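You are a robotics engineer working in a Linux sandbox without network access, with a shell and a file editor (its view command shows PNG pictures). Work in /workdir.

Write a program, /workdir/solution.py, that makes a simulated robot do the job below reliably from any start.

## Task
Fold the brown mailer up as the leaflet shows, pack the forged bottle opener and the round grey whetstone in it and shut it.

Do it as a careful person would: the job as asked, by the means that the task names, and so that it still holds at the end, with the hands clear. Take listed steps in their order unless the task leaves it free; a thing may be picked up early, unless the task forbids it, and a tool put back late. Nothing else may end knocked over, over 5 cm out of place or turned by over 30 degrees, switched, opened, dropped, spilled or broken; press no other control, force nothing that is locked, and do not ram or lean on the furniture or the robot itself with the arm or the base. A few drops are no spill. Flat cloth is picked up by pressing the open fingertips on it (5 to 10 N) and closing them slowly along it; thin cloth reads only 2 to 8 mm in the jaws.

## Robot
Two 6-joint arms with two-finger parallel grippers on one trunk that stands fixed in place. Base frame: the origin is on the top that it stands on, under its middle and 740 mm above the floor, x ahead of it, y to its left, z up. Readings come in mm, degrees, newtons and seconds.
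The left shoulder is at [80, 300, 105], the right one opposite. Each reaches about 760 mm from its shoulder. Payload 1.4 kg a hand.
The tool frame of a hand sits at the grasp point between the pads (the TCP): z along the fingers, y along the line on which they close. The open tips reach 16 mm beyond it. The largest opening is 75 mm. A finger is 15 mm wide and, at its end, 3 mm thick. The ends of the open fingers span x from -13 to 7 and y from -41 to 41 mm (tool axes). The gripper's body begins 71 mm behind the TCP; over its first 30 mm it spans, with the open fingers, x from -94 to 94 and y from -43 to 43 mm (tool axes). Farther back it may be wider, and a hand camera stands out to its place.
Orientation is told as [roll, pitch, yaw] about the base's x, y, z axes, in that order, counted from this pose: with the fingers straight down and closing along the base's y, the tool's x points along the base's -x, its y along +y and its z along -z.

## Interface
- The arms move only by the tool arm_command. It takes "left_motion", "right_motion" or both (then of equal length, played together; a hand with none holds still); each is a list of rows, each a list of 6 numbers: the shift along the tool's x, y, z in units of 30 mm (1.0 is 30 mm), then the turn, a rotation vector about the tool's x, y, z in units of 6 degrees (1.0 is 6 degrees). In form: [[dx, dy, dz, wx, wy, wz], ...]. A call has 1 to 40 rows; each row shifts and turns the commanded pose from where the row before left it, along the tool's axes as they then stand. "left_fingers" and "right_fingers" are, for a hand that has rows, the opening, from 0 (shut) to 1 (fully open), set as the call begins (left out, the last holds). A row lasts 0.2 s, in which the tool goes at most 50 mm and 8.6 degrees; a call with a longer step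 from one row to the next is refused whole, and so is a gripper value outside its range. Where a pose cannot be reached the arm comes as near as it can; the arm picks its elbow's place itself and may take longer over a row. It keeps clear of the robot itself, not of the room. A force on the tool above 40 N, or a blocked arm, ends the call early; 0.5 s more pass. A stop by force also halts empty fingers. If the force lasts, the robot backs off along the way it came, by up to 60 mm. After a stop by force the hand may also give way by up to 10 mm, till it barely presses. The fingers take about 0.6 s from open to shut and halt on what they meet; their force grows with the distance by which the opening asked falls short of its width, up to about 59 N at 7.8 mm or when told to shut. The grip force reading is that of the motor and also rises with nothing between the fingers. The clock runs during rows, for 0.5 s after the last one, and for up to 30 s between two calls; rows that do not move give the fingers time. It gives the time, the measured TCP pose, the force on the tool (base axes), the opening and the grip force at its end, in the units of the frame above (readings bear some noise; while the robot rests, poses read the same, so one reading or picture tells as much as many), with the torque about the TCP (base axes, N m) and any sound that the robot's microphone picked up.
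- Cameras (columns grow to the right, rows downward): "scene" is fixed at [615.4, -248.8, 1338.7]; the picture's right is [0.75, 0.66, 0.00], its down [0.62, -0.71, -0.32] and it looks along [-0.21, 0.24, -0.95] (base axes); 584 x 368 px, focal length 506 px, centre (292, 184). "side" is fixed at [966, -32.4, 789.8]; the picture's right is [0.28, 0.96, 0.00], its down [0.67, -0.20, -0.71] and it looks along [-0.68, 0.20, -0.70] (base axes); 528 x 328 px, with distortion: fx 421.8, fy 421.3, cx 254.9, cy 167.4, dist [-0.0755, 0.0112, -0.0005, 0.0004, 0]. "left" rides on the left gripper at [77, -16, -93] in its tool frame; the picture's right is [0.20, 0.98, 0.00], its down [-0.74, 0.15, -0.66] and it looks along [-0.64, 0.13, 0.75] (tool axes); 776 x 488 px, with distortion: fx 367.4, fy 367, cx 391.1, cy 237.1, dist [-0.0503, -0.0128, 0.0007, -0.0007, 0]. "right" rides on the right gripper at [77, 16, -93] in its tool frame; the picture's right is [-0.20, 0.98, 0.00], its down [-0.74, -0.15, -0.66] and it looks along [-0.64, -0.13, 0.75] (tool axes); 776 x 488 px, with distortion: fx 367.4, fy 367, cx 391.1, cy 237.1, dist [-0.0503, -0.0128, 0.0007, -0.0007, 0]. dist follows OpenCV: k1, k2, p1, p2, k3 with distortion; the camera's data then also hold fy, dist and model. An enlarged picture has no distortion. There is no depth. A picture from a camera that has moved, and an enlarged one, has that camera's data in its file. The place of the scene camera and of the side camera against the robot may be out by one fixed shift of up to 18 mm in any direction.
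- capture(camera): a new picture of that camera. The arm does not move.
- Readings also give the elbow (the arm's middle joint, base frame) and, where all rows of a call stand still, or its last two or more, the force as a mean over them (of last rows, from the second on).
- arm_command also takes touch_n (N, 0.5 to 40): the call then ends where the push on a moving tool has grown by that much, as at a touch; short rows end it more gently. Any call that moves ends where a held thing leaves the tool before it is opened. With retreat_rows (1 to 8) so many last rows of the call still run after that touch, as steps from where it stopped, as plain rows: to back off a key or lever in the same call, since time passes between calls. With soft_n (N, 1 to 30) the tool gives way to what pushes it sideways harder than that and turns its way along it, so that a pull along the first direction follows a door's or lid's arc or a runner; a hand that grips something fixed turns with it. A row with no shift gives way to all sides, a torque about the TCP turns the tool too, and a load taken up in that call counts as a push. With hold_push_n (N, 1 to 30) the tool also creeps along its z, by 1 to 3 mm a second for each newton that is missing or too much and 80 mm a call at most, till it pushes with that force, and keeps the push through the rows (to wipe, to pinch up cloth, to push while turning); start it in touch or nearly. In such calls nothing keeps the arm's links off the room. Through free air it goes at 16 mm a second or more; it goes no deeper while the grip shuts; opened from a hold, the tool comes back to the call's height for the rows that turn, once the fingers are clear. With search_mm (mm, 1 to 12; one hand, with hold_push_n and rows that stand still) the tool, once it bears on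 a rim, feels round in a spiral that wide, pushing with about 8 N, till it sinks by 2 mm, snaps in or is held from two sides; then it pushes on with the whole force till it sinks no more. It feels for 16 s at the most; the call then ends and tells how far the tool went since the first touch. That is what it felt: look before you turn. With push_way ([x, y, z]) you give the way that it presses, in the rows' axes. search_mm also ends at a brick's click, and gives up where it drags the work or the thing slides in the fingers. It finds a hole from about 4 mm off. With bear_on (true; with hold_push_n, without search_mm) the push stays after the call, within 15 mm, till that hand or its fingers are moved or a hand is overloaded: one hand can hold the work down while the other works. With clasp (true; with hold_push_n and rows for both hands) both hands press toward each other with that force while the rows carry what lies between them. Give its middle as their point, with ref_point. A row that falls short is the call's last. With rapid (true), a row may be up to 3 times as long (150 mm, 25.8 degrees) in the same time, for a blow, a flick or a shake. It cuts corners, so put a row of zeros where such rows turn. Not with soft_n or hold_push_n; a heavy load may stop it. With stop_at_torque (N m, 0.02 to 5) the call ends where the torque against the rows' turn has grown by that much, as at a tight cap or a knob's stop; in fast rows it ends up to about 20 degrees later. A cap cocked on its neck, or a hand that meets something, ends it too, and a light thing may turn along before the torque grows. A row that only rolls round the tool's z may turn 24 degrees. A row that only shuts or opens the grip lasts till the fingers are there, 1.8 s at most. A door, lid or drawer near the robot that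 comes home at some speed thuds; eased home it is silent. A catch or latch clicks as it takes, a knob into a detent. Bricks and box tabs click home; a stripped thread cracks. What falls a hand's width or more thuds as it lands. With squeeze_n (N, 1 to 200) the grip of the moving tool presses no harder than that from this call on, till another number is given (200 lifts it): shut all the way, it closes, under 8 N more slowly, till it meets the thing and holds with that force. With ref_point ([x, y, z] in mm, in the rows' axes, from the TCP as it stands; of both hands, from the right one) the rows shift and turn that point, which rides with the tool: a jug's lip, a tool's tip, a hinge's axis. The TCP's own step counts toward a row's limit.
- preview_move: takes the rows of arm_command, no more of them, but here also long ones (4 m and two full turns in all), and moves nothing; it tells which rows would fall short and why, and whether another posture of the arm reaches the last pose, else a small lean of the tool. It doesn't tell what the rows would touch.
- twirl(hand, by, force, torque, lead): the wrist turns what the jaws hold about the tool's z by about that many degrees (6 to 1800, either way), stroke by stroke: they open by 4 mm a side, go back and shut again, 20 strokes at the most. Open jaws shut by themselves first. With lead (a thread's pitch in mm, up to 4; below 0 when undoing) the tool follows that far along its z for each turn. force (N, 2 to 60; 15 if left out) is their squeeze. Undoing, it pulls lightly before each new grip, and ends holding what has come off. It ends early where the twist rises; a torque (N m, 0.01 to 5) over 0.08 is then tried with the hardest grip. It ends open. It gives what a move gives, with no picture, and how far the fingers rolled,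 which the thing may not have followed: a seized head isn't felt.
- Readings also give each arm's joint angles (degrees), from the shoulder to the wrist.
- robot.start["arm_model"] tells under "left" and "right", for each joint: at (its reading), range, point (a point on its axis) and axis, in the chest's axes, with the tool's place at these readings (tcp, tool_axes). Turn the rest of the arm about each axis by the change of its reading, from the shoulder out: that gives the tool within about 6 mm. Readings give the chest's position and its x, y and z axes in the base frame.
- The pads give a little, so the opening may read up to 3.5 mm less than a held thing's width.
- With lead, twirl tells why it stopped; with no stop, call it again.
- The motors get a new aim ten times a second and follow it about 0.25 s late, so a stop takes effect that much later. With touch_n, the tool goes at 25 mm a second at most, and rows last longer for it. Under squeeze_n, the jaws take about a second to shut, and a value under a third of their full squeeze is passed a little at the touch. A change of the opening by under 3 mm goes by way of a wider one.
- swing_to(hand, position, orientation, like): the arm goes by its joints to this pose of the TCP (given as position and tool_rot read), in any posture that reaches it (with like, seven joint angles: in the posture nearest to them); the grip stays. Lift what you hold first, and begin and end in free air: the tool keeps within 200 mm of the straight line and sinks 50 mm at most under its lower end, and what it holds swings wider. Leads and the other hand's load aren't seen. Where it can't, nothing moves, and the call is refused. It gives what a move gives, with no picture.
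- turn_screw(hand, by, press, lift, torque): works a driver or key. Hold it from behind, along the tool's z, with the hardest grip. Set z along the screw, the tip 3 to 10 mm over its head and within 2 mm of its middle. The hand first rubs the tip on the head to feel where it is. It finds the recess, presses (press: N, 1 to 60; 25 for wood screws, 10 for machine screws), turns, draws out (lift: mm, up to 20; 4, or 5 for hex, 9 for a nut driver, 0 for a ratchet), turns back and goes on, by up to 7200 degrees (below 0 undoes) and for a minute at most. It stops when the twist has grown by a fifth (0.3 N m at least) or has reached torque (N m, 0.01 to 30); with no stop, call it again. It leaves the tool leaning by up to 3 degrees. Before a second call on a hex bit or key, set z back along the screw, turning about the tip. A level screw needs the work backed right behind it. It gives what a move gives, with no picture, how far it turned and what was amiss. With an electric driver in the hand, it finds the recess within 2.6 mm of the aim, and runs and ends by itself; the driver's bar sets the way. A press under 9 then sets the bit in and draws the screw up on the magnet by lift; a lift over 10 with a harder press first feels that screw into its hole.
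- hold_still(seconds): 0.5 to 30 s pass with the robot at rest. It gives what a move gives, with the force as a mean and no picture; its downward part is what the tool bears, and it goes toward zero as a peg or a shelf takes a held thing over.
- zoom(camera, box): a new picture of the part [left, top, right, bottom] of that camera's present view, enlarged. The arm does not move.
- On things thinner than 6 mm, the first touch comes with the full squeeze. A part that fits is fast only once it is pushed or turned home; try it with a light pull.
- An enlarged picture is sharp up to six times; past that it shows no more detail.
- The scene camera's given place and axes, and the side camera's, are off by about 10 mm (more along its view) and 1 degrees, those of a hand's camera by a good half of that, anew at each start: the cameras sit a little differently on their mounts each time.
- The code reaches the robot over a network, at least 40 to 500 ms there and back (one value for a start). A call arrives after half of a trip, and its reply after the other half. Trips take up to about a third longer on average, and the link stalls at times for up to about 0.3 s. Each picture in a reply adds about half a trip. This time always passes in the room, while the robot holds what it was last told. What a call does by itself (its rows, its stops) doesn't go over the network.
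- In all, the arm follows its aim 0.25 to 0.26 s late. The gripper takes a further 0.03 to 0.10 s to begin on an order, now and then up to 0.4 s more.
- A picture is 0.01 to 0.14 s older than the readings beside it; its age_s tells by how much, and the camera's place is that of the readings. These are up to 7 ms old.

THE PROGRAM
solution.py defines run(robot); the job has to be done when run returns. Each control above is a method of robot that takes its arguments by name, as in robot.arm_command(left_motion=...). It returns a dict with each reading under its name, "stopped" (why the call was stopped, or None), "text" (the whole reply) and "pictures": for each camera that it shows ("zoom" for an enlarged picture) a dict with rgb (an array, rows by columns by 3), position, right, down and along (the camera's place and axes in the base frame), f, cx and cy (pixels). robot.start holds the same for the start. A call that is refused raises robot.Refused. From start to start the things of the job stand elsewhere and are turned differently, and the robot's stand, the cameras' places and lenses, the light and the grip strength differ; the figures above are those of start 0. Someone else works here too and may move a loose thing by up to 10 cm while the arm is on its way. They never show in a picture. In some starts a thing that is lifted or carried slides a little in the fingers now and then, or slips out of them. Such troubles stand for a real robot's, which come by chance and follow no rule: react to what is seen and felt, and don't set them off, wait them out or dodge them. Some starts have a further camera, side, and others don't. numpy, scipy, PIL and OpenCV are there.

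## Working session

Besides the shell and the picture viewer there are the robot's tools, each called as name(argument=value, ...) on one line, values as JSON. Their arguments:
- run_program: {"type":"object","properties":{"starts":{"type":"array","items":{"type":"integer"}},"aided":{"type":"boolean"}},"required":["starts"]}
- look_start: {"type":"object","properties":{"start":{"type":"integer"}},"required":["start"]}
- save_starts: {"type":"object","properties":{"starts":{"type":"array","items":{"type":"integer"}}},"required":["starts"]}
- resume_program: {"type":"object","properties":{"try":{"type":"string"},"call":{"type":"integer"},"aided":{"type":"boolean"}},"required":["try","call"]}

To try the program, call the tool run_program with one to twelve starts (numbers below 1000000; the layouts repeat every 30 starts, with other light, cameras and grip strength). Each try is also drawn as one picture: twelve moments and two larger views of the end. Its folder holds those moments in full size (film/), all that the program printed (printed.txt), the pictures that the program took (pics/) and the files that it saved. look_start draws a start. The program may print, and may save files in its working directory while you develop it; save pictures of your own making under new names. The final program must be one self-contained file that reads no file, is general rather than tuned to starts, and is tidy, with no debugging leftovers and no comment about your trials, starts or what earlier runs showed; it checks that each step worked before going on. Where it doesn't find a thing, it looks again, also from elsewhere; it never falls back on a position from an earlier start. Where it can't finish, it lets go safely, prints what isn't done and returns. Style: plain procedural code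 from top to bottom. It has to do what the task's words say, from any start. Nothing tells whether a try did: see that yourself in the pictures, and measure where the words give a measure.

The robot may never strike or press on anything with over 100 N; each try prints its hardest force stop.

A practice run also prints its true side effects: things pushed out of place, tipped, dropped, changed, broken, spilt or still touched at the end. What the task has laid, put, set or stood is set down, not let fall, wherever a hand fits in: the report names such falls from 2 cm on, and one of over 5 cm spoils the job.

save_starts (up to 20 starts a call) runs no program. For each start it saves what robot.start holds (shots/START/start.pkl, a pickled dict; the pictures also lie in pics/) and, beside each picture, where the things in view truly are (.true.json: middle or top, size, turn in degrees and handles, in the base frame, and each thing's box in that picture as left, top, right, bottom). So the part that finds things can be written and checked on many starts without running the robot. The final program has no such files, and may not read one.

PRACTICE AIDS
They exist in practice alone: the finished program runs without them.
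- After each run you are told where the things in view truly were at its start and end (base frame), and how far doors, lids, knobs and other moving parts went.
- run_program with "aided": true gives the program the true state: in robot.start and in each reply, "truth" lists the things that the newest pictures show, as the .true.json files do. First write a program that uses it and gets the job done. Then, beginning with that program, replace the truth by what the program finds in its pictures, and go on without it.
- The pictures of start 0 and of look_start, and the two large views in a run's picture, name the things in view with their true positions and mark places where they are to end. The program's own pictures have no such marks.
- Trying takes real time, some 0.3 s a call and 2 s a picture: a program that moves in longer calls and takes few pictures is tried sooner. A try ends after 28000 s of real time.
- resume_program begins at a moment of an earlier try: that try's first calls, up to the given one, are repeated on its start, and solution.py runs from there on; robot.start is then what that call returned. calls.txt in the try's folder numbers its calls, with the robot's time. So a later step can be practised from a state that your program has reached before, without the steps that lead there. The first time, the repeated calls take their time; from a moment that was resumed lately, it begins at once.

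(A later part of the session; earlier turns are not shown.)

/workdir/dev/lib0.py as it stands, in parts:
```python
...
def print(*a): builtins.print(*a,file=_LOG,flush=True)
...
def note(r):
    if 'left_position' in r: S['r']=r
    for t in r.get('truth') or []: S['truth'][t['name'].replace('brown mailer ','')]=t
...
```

```bash
cd /workdir; cat > dev/model.py <<'E'
import numpy as np
import cv2
from scipy.spatial.transform import Rotation


def spin(axis, degrees):
    """Rotation matrix about an axis."""
    axis = np.asarray(axis, float)
    return Rotation.from_rotvec(axis / np.linalg.norm(axis) * np.radians(degrees)).as_matrix()


def unit(v):
    v = np.asarray(v, float)
    return v / np.linalg.norm(v)


def mirrored(half):
    """A whole outline from its half on the +x side."""
    return half + [(-x, y) for x, y in reversed(half)]


# The mailer's cut, lying flat: x along the box, y toward the lid. A panel has a
# parent, a point on its crease, the way it lies from that crease, and an outline.
CARD = 3.0
PANELS = {
    "base": (None, (0, 0), (0, 1), mirrored([(98.3, -52.5), (98.3, 52.5)])),
    "front": ("base", (0, -52.5), (0, -1), mirrored([(95.2, -111.1), (95.2, -52.5)])),
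    "back": ("base", (0, 52.5), (0, 1), mirrored([(95.2, 52.5), (95.2, 111.4)])),
    "lid": ("back", (0, 111.4), (0, 1), mirrored([(87.6, 111.4), (87.6, 213.3)])),
    "tuck": ("lid", (0, 213.3), (0, 1), mirrored(
        [(82.4, 213.3), (82.4, 245), (80.4, 254), (74.5, 261.5), (61.5, 265.5)])),
}
EAR = [(95.2, 55.5), (139.7, 55.8), (142.9, 58.9), (142.9, 93.2), (118.2, 107.5), (95.2, 109)]
for tag, sx in (("+", 1), ("-", -1)):
    for name, parent, crease, outline in (
            ("front ear", "front", 95.2, [(x, -y) for x, y in reversed(EAR)]),
            ("back ear", "back", 95.2, EAR),
            ("outer", "base", 98.3, [(98.3, -53.4), (157.4, -53.5), (157.4, 53.5), (98.3, 53.4)]),
            ("top", "outer" + tag, 157.4, [(157.4, -49.6), (164.1, -49.3), (164.1, 49.3), (157.4, 49.6)]),
            ("inner", "top" + tag, 164.1, [(164.1, -49.3), (220.5, -46.5), (220.5, 46.5), (164.1, 49.3)]),
            ("wing", "lid", 87.6, [(87.6, 114), (96.5, 115.3), (111.4, 124.2), (124.8, 138.6),
                                   (136.6, 157.1), (136.7, 188.3), (87.6, 206.1)])):
        PANELS[name + tag] = (parent, (sx * crease, 0), (sx, 0), [(sx * x, y) for x, y in outline][::sx])
NAMES = list(PANELS)
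SLOTS = [[(sx * 89.2, sy * 16.5), (sx * 94, sy * 16.5), (sx * 94, sy * 38.5), (sx * 89.2, sy * 38.5)][::-sx * sy]
         for sx in (1, -1) for sy in (1, -1)]
NOTCH = [(-10.8 * np.cos(a), -111.1 + 10.8 * np.sin(a)) for a in np.linspace(0.1, np.pi - 0.1, 6)]


def panel_frames(folds):
    """Each panel's turn and shift from the flat cut, for fold angles in degrees."""
    turns, shifts = np.tile(np.eye(3), (len(NAMES), 1, 1)), np.zeros((len(NAMES), 3))
    for i, name in enumerate(NAMES[1:], 1):
        parent, (px, py), (dx, dy), _ = PANELS[name]
        j, a = NAMES.index(parent), np.radians(folds.get(name, 0.0))
        k = np.array([[0, 0, -dx], [0, 0, -dy], [dx, dy, 0.0]])
        turn = np.eye(3) + np.sin(a) * k + (1 - np.cos(a)) * k @ k
        pivot = np.array([px, py, CARD / 2])
        turns[i], shifts[i] = turns[j] @ turn, shifts[j] + turns[j] @ (pivot - turn @ pivot)
    return turns, shifts


def inside(name, xy, margin=0.0):
    """Which flat points lie within a panel's outline."""
    a = np.array(PANELS[name][3], float)
    e = np.roll(a, -1, 0) - a
    n = np.stack([e[:, 1], -e[:, 0]], 1) / np.linalg.norm(e, axis=1)[:, None]
    return np.all(xy @ n.T - np.sum(a * n, 1) < margin, axis=-1)


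def edge_samples(step):
    """Points along cut edges and creases: panel, place, outward normal, panel beyond a crease or -1."""
    rows = []
    loops = [(i, PANELS[name][3] + PANELS[name][3][:1]) for i, name in enumerate(NAMES)]
    loops += [(0, slot + slot[:1]) for slot in SLOTS] + [(1, NOTCH)]
    for i, loop in loops:
        for a, b in zip(np.array(loop[:-1], float), np.array(loop[1:], float)):
            length = np.linalg.norm(b - a)
            normal = np.array([b[1] - a[1], a[0] - b[0]]) / length
            count = int(round(length / step))
            for t in (np.arange(count) + 0.5) / max(count, 1):
                p = a + t * (b - a)
                beyond = [j for j, other in enumerate(NAMES) if j != i and inside(other, p + 0.7 * normal)]
                if NAMES[i] == "front" and loop is not NOTCH and p[1] < -110 and abs(p[0]) < 12:
                    continue
                if beyond and PANELS[NAMES[beyond[0]]][0] != NAMES[i]:
                    continue
                rows.append((i, *p, *normal, beyond[0] if beyond else -1))
    rows = np.array(rows)
    return rows[:, 0].astype(int), rows[:, 1:3], rows[:, 3:5], rows[:, 5].astype(int)


def project(pic, points):
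    """Pixels of points, and their depths."""
    d = (np.asarray(points, float) - pic["position"]) @ np.stack([pic["right"], pic["down"], pic["along"]], 1)
    z = np.maximum(d[..., 2], 1e-3)
    x, y = d[..., 0] / z, d[..., 1] / z
    if "dist" in pic:
        k1, k2, p1, p2, k3 = pic["dist"]
        r2 = np.minimum(x * x + y * y, 2.2)
        k = 1 + r2 * (k1 + r2 * (k2 + r2 * k3))
        x, y = x * k + 2 * p1 * x * y + p2 * (r2 + 2 * x * x), y * k + p1 * (r2 + 2 * y * y) + 2 * p2 * x * y
    return np.stack([pic["cx"] + pic["f"] * x, pic["cy"] + pic.get("fy", pic["f"]) * y], -1), d[..., 2]


def rays(pic, pixels):
    """Directions in which pixels look."""
    k = np.array([[pic["f"], 0, pic["cx"]], [0, pic.get("fy", pic["f"]), pic["cy"]], [0, 0, 1]], float)
    xy = cv2.undistortPoints(np.asarray(pixels, float).reshape(-1, 1, 2), k, np.asarray(pic.get("dist", np.zeros(5)), float))[:, 0]
    return xy[:, :1] * pic["right"] + xy[:, 1:] * pic["down"] + pic["along"]


def moved(pic, turn, shift, about):
    """The picture with its camera turned about a point and shifted."""
    out = dict(pic)
    out["position"] = about + turn @ (pic["position"] - about) + shift
    for key in ("right", "down", "along"):
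        out[key] = turn @ pic[key]
    return out


def sample(image, uv):
    """Values of an image at pixels of any shape."""
    flat = uv.reshape(-1, uv.shape[-2], 2).astype(np.float32)
    out = cv2.remap(image, flat[..., 0], flat[..., 1], cv2.INTER_LINEAR, borderMode=cv2.BORDER_REPLICATE)
    return out.reshape(uv.shape[:-1] + image.shape[2:])


def tint(rgb):
    """Log brightness and two log colour ratios."""
    g = np.log(rgb.astype(np.float32) + 6)
    return np.stack([g.mean(-1), g[..., 0] - g[..., 1], g[..., 1] - g[..., 2]], -1)
E
cat > dev/fit.py <<'E'


EDGES = edge_samples(4.0)


def hidden(eye, points, own, turns, shifts):
    """Which points (box frame) lie behind some panel other than their own."""
    out = np.zeros(len(points), bool)
    for i, name in enumerate(NAMES):
        e, p = (eye - shifts[i]) @ turns[i], (points - shifts[i]) @ turns[i]
        t = (CARD / 2 - e[2]) / np.where(np.abs(p[:, 2] - e[2]) < 1e-6, 1e-6, p[:, 2] - e[2])
        hit = e[:2] + t[:, None] * (p[:, :2] - e[:2])
        out |= (own != i) & (t > 0) & (t < 1) & inside(name, hit, 0.5) & (np.abs(p[:, 2] - CARD / 2) > 1.6)
    return out


def fit_view(pic, folds, loose, turn_sd, shift_sd, about, reaches=(40, 24, 12, 6, 4, 3), block=None):
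    """Fits a camera (given in the box's frame) and the loose folds {name: spread} to the edges in a picture."""
    panel, xy, normal, beyond = EDGES
    colour = tint(cv2.GaussianBlur(pic["rgb"], (0, 0), 0.8))
    height, width = colour.shape[:2]
    keys = list(loose)
    spread = np.concatenate([np.broadcast_to(turn_sd, 3), np.broadcast_to(shift_sd, 3), [loose[k] for k in keys]])
    x = np.zeros(len(spread))

    def state(x):
        turn = Rotation.from_rotvec(np.radians(x[:3])).as_matrix()
        return moved(pic, turn, x[3:6], about), {**folds, **{k: folds.get(k, 0) + d for k, d in zip(keys, x[6:])}}

    def place(x, flat, index):
        cam, f = state(x)
        turns, shifts = panel_frames(f)
        return project(cam, np.einsum("nij,nj->ni", turns[index], flat) + shifts[index])

    brown = None
    for reach in reaches:
        cam, f = state(x)
        turns, shifts = panel_frames(f)
        eyes = np.einsum("nji,nj->ni", turns, cam["position"] - shifts)
        face = np.where(eyes[:, 2] > CARD / 2, CARD, 0.0)
        flat = np.c_[xy, face[panel]]
        uv, depth = place(x, flat, panel)
        along = place(x, flat + np.c_[-normal[:, 1], normal[:, 0], 0 * depth], panel)[0] - uv
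        inward = place(x, flat - np.c_[normal, 0 * depth], panel)[0] - uv
        across = np.stack([along[:, 1], -along[:, 0]], 1) / (np.linalg.norm(along, axis=1)[:, None] + 1e-9)
        across *= -np.sign(np.sum(across * inward, 1))[:, None]
        scale = -np.sum(across * inward, 1)
        points = np.einsum("nij,nj->ni", turns[panel], flat) + shifts[panel]
        ok = (depth > 30) & (uv[:, 0] > 3) & (uv[:, 0] < width - 4) & (uv[:, 1] > 3) & (uv[:, 1] < height - 4)
        ok &= ~hidden(cam["position"], points, panel, turns, shifts) & (scale > 0.12 * pic["f"] / np.maximum(depth, 1))
        if block is not None:
            ok &= sample(block, uv[None])[0] == 0
        if ok.sum() < 12:
            return None
        index, flat, uv, across, scale, crease = panel[ok], flat[ok], uv[ok], across[ok], scale[ok], beyond[ok]
        steps = np.arange(-reach - 8, reach + 8.1, 1.0)
        line = sample(colour, uv[:, None] + across[:, None] * steps[None, :, None])
        if brown is None or reach < 20:
            within = sample(colour, (uv - across * np.minimum(8 * scale, 25)[:, None])[None])[0]
            warm = within[within[:, 1] > 0.02]
            if len(warm) < 8:
                return None
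            warm = warm[warm[:, 1] + warm[:, 2] >= np.percentile(warm[:, 1] + warm[:, 2], 40)]
            brown = np.median(warm, 0)
        like = np.clip(1.3 - np.hypot((line[..., 1] - brown[1]) / 0.16, (line[..., 2] - brown[2]) / 0.22), 0, 1)
        like *= np.clip((line[..., 0] - brown[0] + 1.3) / 0.4, 0, 1)
        n = 2 * reach + 1

        def mean(a, lo, hi):
            return np.mean([a[:, 8 + k:8 + k + n] for k in range(lo, hi + 1)], 0)

        wide = 7 if reach > 15 else 3
        card_in, card_out = mean(like, -wide, -1), mean(like, 1, wide)
        jump = mean(line, 1, 1) - mean(line, -1, -1)
        sharp = np.sqrt(jump[..., 0] ** 2 + 2 * jump[..., 1] ** 2 + 2 * jump[..., 2] ** 2)
        valley = np.minimum(mean(line[..., 0], -8, -5), mean(line[..., 0], 5, 8)) - mean(line[..., 0], -1, 1)
        bent = np.array([j >= 0 and abs(f.get(NAMES[j], 0)) > 20 for j in crease])
        cut = np.clip(card_in - card_out, 0, 1) if reach > 15 else np.minimum(sharp * 4, 1 + sharp / 4) * card_in
        score = np.where((crease < 0)[:, None], cut,
                         np.where(bent[:, None], np.minimum(sharp * 6, 1 + sharp / 4), np.clip(valley * 12, 0, 2)) * card_in * card_out)
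        offsets = steps[8:8 + n]
        best = np.argmax(score * np.exp(-0.5 * (offsets / reach) ** 2), 1)
        rows = np.arange(len(best))
        a, b, c = (score[rows, np.clip(best + k, 0, n - 1)] for k in (-1, 0, 1))
        found = offsets[best] + np.clip(0.5 * (a - c) / np.minimum(a - 2 * b + c, -1e-6), -0.5, 0.5)
        weight = np.clip((b - 0.2) / 0.5, 0, 1) * (best > 0) * (best < n - 1) * np.where(crease < 0, 1.0, 0.4)
        target = uv + across * found[:, None]
        for tight in (0.6, 0.35, 0.25):
            now = place(x, flat, index)[0]
            miss = np.sum((target - now) * across, 1)
            slope = np.stack([np.sum((place(x + 0.05 * e, flat, index)[0] - now) * across, 1) / 0.05 for e in np.eye(len(x))], 1)
            noise = max(tight * reach, 1.0)
            w = weight / (1 + (miss / noise) ** 2) ** 2 / (2.5 * noise) ** 2
            info = slope.T @ (slope * w[:, None]) + np.diag(1 / spread ** 2)
            x += np.linalg.solve(info, slope.T @ (w * miss) - x / spread ** 2)
    cam, f = state(x)
    good = (np.abs(miss) < 1.5) & (weight > 0.2)
    return {"camera": cam, "folds": f, "change": x, "sd": np.sqrt(np.diag(np.linalg.inv(info))), "good": int(good.sum()),
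            "share": good.mean(), "seen": np.bincount(index, minlength=len(NAMES)),
            "hits": np.bincount(index[good], minlength=len(NAMES)), "marks": (now, good)}
E
cat > dev/vt.py <<'E'
import sys,json,re,pickle,glob,os,time
exec(open('/workdir/dev/model.py').read()+open('/workdir/dev/fit.py').read())
np.set_printoptions(precision=1,suppress=True,linewidth=200)
def load(f):
    p=json.load(open(f.replace('.png','.json')))
    for k in ('position','right','down','along','dist'):
        if k in p: p[k]=np.array(p[k],float)
    p['rgb']=cv2.imread(f)[:,:,::-1].copy(); return p
def tobox(p,c,yaw):
    B=spin((0,0,1),-yaw); return moved(p,B,-B@np.array([c[0],c[1],0.]),np.zeros(3))
def draw(r):
    im=r['camera']['rgb'][:,:,::-1].copy()
    for u,g in zip(*r['marks']): cv2.circle(im,(int(round(u[0]*16)),int(round(u[1]*16))),20,(0,255,0) if g else (0,0,255),-1,cv2.LINE_AA,4)
    return im
def tile(ims,cols,w,out='/workdir/tmp/s.png'):
    ims=[cv2.resize(i,(w,int(w*0.63)),interpolation=cv2.INTER_AREA) for i in ims]
    while len(ims)%cols: ims.append(ims[0]*0)
    cv2.imwrite(out,np.vstack([np.hstack(ims[i:i+cols]) for i in range(0,len(ims),cols)]))
def campose(p,h):
    M=np.stack([p['right'],p['down'],p['along']],1)
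    s=1 if h=='left' else -1
    K=np.array([[0.2*s,0.98,0],[-0.74,0.15*s,-0.66],[-0.64,0.13*s,0.75]]).T
    u,_,v=np.linalg.svd(M@K.T); R=u@v
    return p['position']-R@np.array([77,-16*s,-93]),R
E
cat > tmp/v1.py <<'E'
exec(open('/workdir/dev/vt.py').read())
L=[('004_start2',n,(375,115),79) for n in('006_left','007_right','014_left','015_right','022_left')]+[('010_start17','005_left',(186,3),74),('010_start17','008_left',(186,3),74),('010_start17','023_left',(204,-3),73),('010_start17','062_left',(224,-9),75),('011_start17','007_left',(186,4),74),('011_start17','019_left',(186,4),74),('007_start2','018_left',(381,124),80)]
ims=[]
for d,n,c,y in L:
    p=tobox(load(f'runs/{d}/pics/{n}.png'),c,y); t,R=campose(p,n[4:]); t0=time.time()
    r=fit_view(p,{},{},4,8,t+R[:,2]*16)
    print(d,n,r['change'],r['sd'],r['good'],round(r['share'],2),round(time.time()-t0,2)); ims.append(draw(r))
tile(ims,3,600)
E
python3 tmp/v1.py
```

```text
004_start2 006_left [ 2.  -1.4 -3.5  2.2 -0.5 -3.4] [0.1 0.2 0.1 0.4 0.4 0.4] 494 0.67 0.14
004_start2 007_right [ -0.5   3.2  -4.2 -14.1   0.8   4.7] [0.1 0.1 0.1 0.4 0.4 0.7] 633 0.63 0.14
004_start2 014_left [ 2.3 -1.2 -4.1  1.  -1.8 -3.6] [0.2 0.2 0.1 0.5 0.4 0.4] 442 0.76 0.12
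004_start2 015_right [ -0.5   3.2  -4.1 -14.2   0.6   4.8] [0.1 0.2 0.1 0.4 0.5 0.7] 478 0.48 0.14
004_start2 022_left [ 2.2 -1.1 -4.   1.3 -2.  -3.4] [0.2 0.1 0.1 0.3 0.2 0.2] 285 0.59 0.12
010_start17 005_left [-3.5  0.3  3.3 -4.   2.9  3.3] [0.2 0.2 0.1 0.4 0.3 0.4] 286 0.61 0.12
010_start17 008_left [-3.5  0.4  3.3 -3.5  2.6  4.2] [0.2 0.2 0.1 0.4 0.2 0.4] 284 0.61 0.12
010_start17 023_left [-3.5  0.1  2.6 -5.9  3.5  2.9] [0.2 0.2 0.1 0.7 0.2 0.4] 309 0.64 0.1
010_start17 062_left [-3.5 -0.1  3.3 -2.9  3.   3.1] [0.1 0.1 0.1 0.3 0.2 0.3] 313 0.64 0.09
011_start17 007_left [-3.  -1.1  2.9 -0.2  1.3  1.4] [0.1 0.1 0.1 1.  0.2 0.6] 398 0.8 0.09
011_start17 019_left [-3.  -0.9  3.2 -2.2  0.6  0.3] [0.2 0.1 0.1 0.3 0.3 0.4] 295 0.48 0.09
007_start2 018_left [ 2.2 -0.8 -3.5  1.7 -2.2 -3.5] [0.2 0.1 0.1 0.4 0.4 0.3] 494 0.76 0.08
```

View /workdir/tmp/s.png

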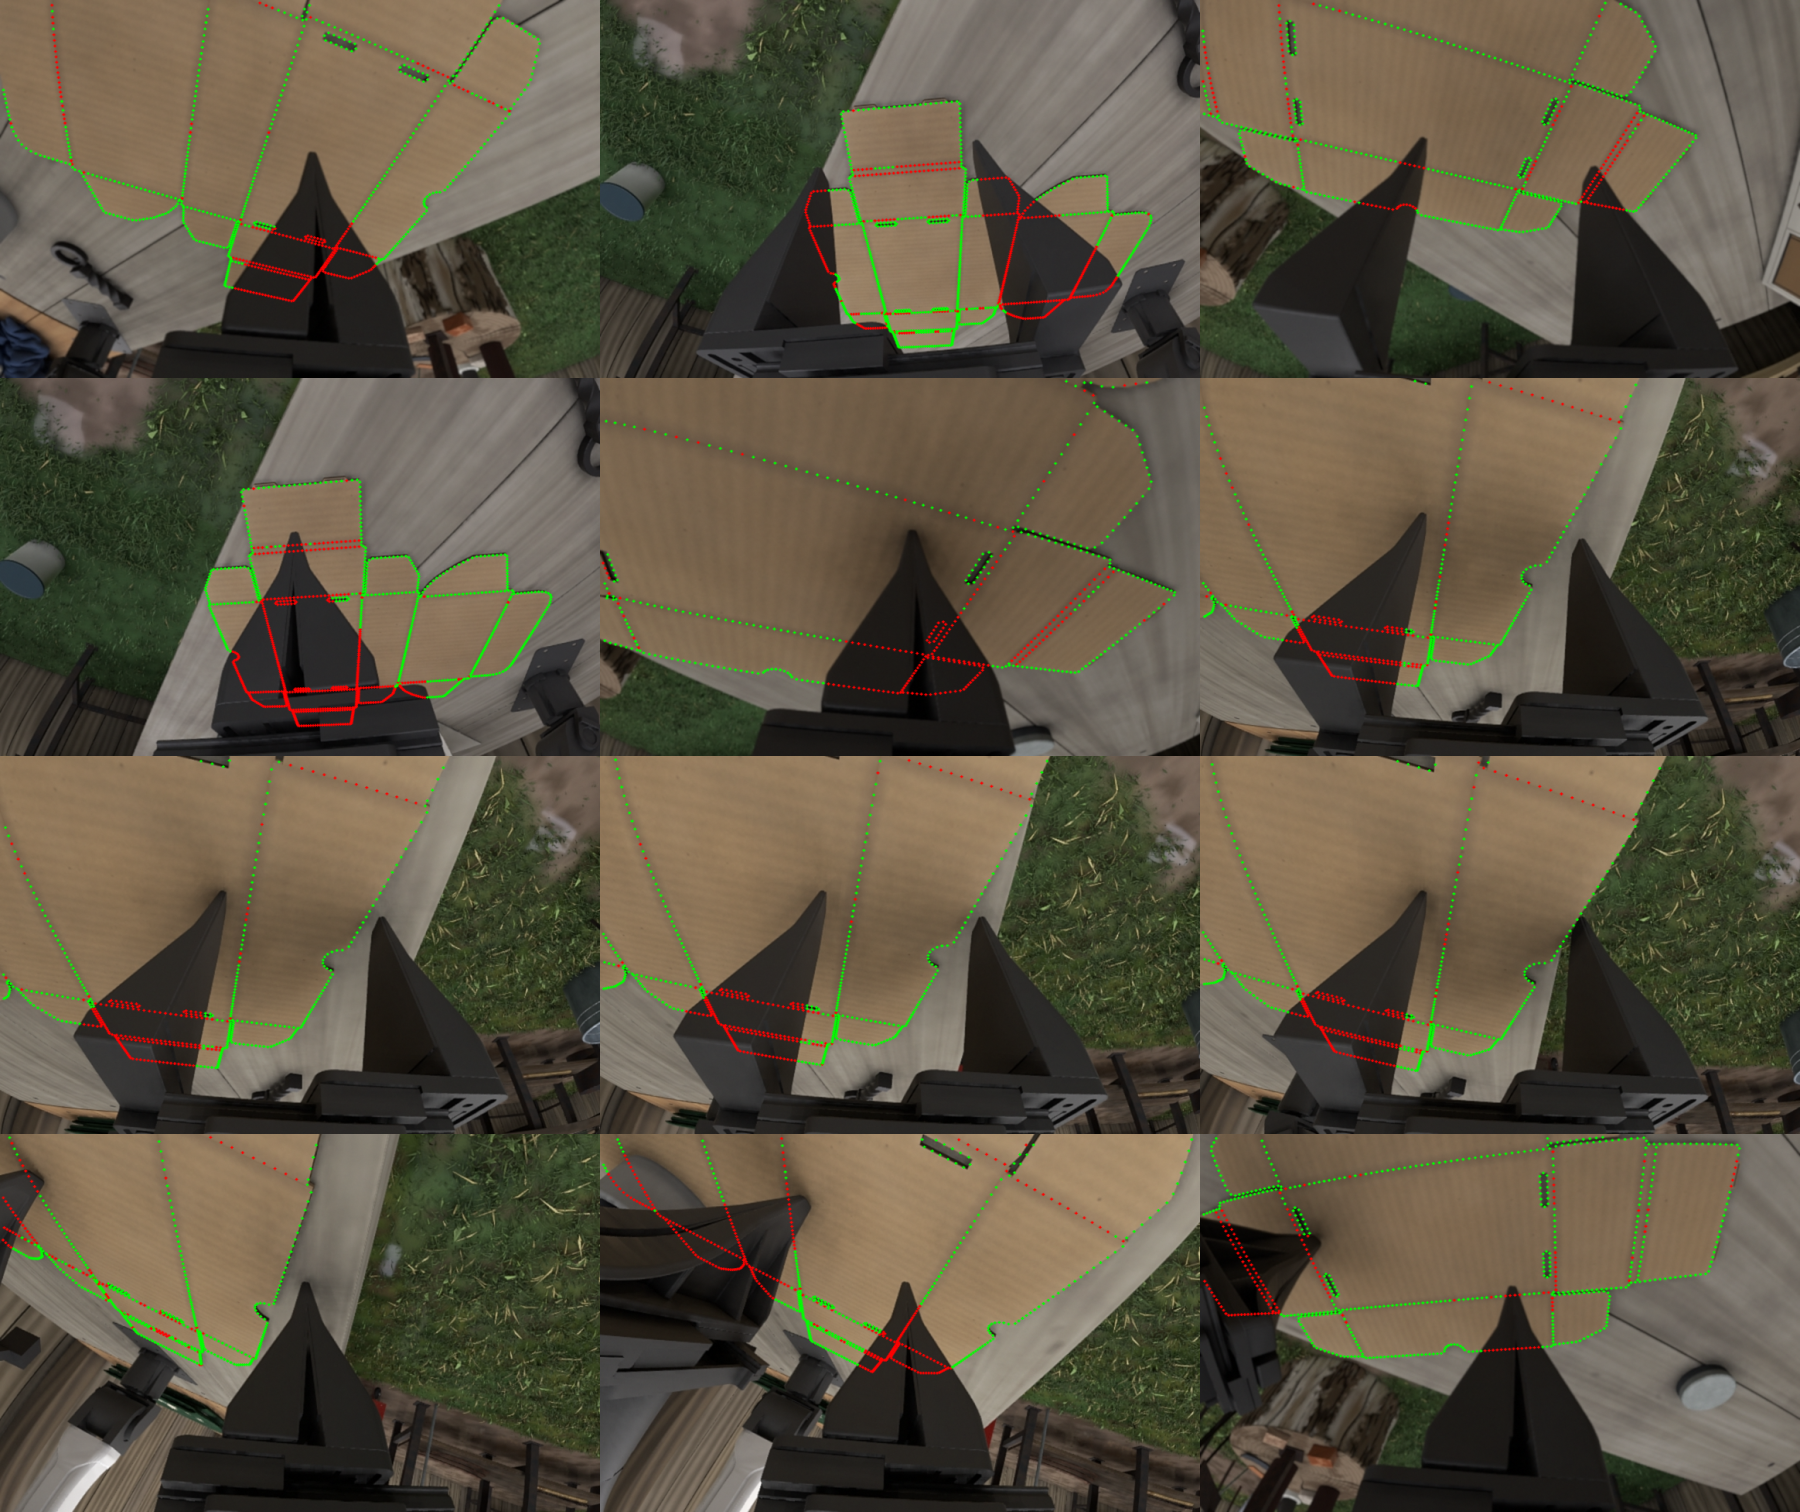

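```bash
cd /workdir && ls -la . dev tmp runs | head -120 && cat dev/lib0.py
```

```text
.:
total 40
drwxr-xr-x  8 agent agent 4096 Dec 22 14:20 .
drwxr-xr-x 22 root  root  4096 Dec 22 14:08 ..
drwxr-xr-x  2 agent agent 4096 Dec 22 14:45 dev
drwxr-xr-x  2 agent agent 4096 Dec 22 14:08 pics
drwxr-xr-x 11 agent agent 4096 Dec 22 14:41 runs
drwxr-xr-x 32 agent agent 4096 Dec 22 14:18 shots
-rw-r--r--  1 agent agent 6909 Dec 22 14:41 solution.py
drwxr-xr-x  3 agent agent 4096 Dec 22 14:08 start0
drwxr-xr-x  2 agent agent 4096 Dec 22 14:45 tmp

dev:
total 72
drwxr-xr-x 2 agent agent 4096 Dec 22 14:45 .
drwxr-xr-x 8 agent agent 4096 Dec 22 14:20 ..
-rw-r--r-- 1 agent agent 1785 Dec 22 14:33 dry.py
-rw-r--r-- 1 agent agent 1111 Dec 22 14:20 e1.py
-rw-r--r-- 1 agent agent  739 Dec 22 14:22 e2.py
-rw-r--r-- 1 agent agent  997 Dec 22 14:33 e3.py
-rw-r--r-- 1 agent agent 1515 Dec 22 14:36 e4.py
-rw-r--r-- 1 agent agent  760 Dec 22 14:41 e5.py
-rw-r--r-- 1 agent agent 5721 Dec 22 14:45 fit.py
-rw-r--r-- 1 agent agent 1424 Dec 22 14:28 kin.py
-rw-r--r-- 1 agent agent 4725 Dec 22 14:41 lib0.py
-rw-r--r-- 1 agent agent 6268 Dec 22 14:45 model.py
-rw-r--r-- 1 agent agent  510 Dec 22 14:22 sheet.py
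-rw-r--r-- 1 agent agent 1597 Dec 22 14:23 util.py
-rw-r--r-- 1 agent agent 1243 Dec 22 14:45 vt.py

runs:
total 44
drwxr-xr-x 11 agent agent 4096 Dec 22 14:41 .
drwxr-xr-x  8 agent agent 4096 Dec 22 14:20 ..
drwxr-xr-x  4 agent agent 4096 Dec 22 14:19 003_start23
drwxr-xr-x  4 agent agent 4096 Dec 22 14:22 004_start2
drwxr-xr-x  4 agent agent 4096 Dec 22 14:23 005_start10
drwxr-xr-x  4 agent agent 4096 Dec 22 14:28 006_start2
drwxr-xr-x  4 agent agent 4096 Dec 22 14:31 007_start2
drwxr-xr-x  4 agent agent 4096 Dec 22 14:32 008_start17
drwxr-xr-x  4 agent agent 4096 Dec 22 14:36 009_start17
drwxr-xr-x  4 agent agent 4096 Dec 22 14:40 010_start17
drwxr-xr-x  4 agent agent 4096 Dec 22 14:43 011_start17

tmp:
total 27444
drwxr-xr-x 2 agent agent    4096 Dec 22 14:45 .
drwxr-xr-x 8 agent agent    4096 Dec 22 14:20 ..
-rw-r--r-- 1 agent agent 2804833 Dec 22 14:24 b.png
-rw-r--r-- 1 agent agent 1981644 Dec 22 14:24 blank_raw.png
-rw-r--r-- 1 agent agent     943 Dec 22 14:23 g.py
-rw-r--r-- 1 agent agent     755 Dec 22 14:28 k.py
-rw-r--r-- 1 agent agent   19081 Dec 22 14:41 log.pkl
-rw-r--r-- 1 agent agent    2844 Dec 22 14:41 log.txt
-rw-r--r-- 1 agent agent 3393796 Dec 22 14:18 m0.png
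-rw-r--r-- 1 agent agent 3480893 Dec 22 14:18 m1.png
-rw-r--r-- 1 agent agent 3403546 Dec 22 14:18 m2.png
-rw-r--r-- 1 agent agent 1248534 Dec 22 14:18 m3.png
-rw-r--r-- 1 agent agent     645 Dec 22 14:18 mont.py
-rw-r--r-- 1 agent agent    1378 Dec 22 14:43 o.py
-rw-r--r-- 1 agent agent     751 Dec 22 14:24 piv.py
-rw-r--r-- 1 agent agent 3671013 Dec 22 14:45 s.png
-rw-r--r-- 1 agent agent 2515914 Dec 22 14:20 t0.png
-rw-r--r-- 1 agent agent 2093745 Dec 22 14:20 t1.png
-rw-r--r-- 1 agent agent    1165 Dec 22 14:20 top.py
-rw-r--r-- 1 agent agent     339 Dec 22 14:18 tr.py
-rw-r--r-- 1 agent agent     689 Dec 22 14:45 v1.py
-rw-r--r-- 1 agent agent 3425296 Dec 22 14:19 z.png
import numpy as np, cv2, json, time, pickle
from scipy.spatial.transform import Rotation as Ro
np.set_printoptions(precision=1,suppress=True,linewidth=200)
R0=np.diag([-1.,1.,-1.])
def rpy2R(r): return Ro.from_euler('xyz',r,degrees=True).as_matrix()@R0
def R2rpy(R): return Ro.from_matrix(R@R0).as_euler('xyz',degrees=True)
def rot(ax,deg):
    ax=np.array(ax,float); return Ro.from_rotvec(ax/np.linalg.norm(ax)*np.radians(deg)).as_matrix()
S={}
import builtins
_LOG=open('log.txt','w')
def print(*a): builtins.print(*a,file=_LOG,flush=True)
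def init(robot):
    S['robot']=robot; S['r']=robot.start; S['cmd']={h:meas(h) for h in('left','right')}; S['truth']={}
    S['log']=[]
    note(robot.start)
def note(r):
    if 'left_position' in r: S['r']=r
    for t in r.get('truth') or []: S['truth'][t['name'].replace('brown mailer ','')]=t
def meas(h):
    r=S['r']; return np.array(r[h+'_position'],float),rpy2R(r[h+'_tool_rot'])
def rows_for(h,way,step,turn):
    p,R=S['cmd'][h]; out=[]
    for q,Q in way:
        q=np.array(q,float)
        rv=Ro.from_matrix(R.T@Q).as_rotvec()
        n=max(1,int(np.ceil(max(np.linalg.norm(q-p)/step,np.degrees(np.linalg.norm(rv))/turn))))
        for i in range(n):
            d=(q-p)/(n-i)
            out.append([*(R.T@d/30),*(np.degrees(rv)/n/6)])
            p=p+d; R=R@Ro.from_rotvec(rv/n).as_matrix()
    return out
def advance(h,rows):
    p,R=S['cmd'][h]
    for r in rows:
        p=p+R@np.array(r[:3])*30; R=R@Ro.from_rotvec(np.radians(np.array(r[3:])*6)).as_matrix()
    S['cmd'][h]=(p,R)
def go(h,way,f=None,step=30,turn=8,wait=0,tag='',**kw):
    rows=rows_for(h,way,step,turn)+[[0]*6]*wait
    while rows:
        a={h+'_motion':[[float(x) for x in r] for r in rows[:40]]}
        if f is not None: a[h+'_fingers']=f
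        t=time.time()
        r=S['robot'].arm_command(**a,**kw); note(r); advance(h,rows[:40]); rows=rows[40:]
        p,R=meas(h); c,C=S['cmd'][h]
        S['log'].append((h,a,kw,dict(S['cmd']),{k:v for k,v in r.items() if k!='pictures'})); pickle.dump(S['log'],open('log.pkl','wb'))
        if S.get('v') or remarks(r): print(tag,h,'t',r['time'],'cmd',c,'err',p-c,'rerr',np.degrees(Ro.from_matrix(R@C.T).as_rotvec()),'F',r[h+'_contact_force'],'w',r[h+'_width'],'stop',remarks(r))
        if r['stopped']:
            S['cmd'][h]=meas(h); break
    return r
def cap(c):
    r=S['robot'].capture(camera=c); note(r); return r['pictures'][c]
def proj(p,P):
    d=np.array(P,float)-p['position']
    z=d@p['along']; x=d@p['right']/z; y=d@p['down']/z
    if 'dist' in p:
        k1,k2,p1,p2,k3=p['dist']; r2=x*x+y*y; k=1+k1*r2+k2*r2*r2
        x,y=x*k+2*p1*x*y+p2*(r2+2*x*x), y*k+p1*(r2+2*y*y)+2*p2*x*y
    return np.stack([p['cx']+p['f']*x,p['cy']+p.get('fy',p['f'])*y],-1)
def zoomat(c,P,mm):
    p=S['robot'].start['pictures'][c]; u,v=proj(p,P); w=mm*p['f']/((P-p['position'])@p['along'])/2
    H,W=p['rgb'].shape[:2]; hh=w*H/W
    u=np.clip(u,w,W-w); v=np.clip(v,hh,H-hh)
    r=S['robot'].zoom(camera=c,box=[int(u-w),int(v-hh),int(u+w),int(v+hh)]); note(r); return r['pictures']['zoom']
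def angles(r=None):
    T=S['truth']; b=T['brown mailer']
    print('   TRUTH',b['centre'],b['yaw'],b['tilt'],{k:t['now'] for k,t in T.items() if 'now' in t and abs(t['now'])>0.4})
def box():
    T=S['truth']['brown mailer']; c=np.array(T['centre']); c[2]=0
    return c,rot((0,0,1),T['yaw'])
def tool(zdir,xdir):
    z=np.array(zdir,float); z/=np.linalg.norm(z); x=np.array(xdir,float); x-=z*(x@z); x/=np.linalg.norm(x)
    return np.stack([x,np.cross(z,x),z],1)
def tip(p,R,t=(0,0,16)): return (np.array(p,float)-R@np.array(t,float),R)
def shift(h,d): p,R=S['cmd'][h]; return (p+np.array(d,float),R)
def tipnow(h,t=(0,0,16)): p,R=meas(h); return p+R@np.array(t,float)

def remarks(r):
    std=('time','left_','right_','chest','left joints allow','right joints allow')
    return [l for l in r['text'].split('\n') if not l.startswith(std)]
def settle(h,p,R,n=2,gain=1.0,**kw):
    for i in range(n):
        m,M=meas(h); c,C=S['cmd'][h]
        go(h,[(c+gain*(p-m),R@M.T@C)],**kw)
def chk(h,way):
    for p,R in way:
        q,m=ik(h,p,R)
        if m<3: print('   IK!',h,p,q,m)
    return way
def jgo(h,p,R,f=None,**kw):
    q0=ik(h,*S['cmd'][h])[0]; q1,m=ik(h,p,R)
    if m<2: print('   IK!',h,p,q1,m); raise SystemExit
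    n=max(1,int(np.ceil(np.abs(q1-q0).max()/5)))
    return go(h,[fk(h,q0+(q1-q0)*(i+1)/n) for i in range(n)],f=f,step=45,turn=8.4,**kw)

def brief(h,tag='',t=(0,0,16)):
    c,B=S['frame']; r=S['r']; T=S['truth']; b=T['brown mailer']
    print(tag,r['time'],h[0],'tip',B.T@(tipnow(h,t)-c),'F',B.T@r[h+'_contact_force'],'w',r[h+'_width'],'|',b['centre'],b['yaw'],b['tilt'],{k:t['now'] for k,t in T.items() if 'now' in t and abs(t['now'])>0.6})
```

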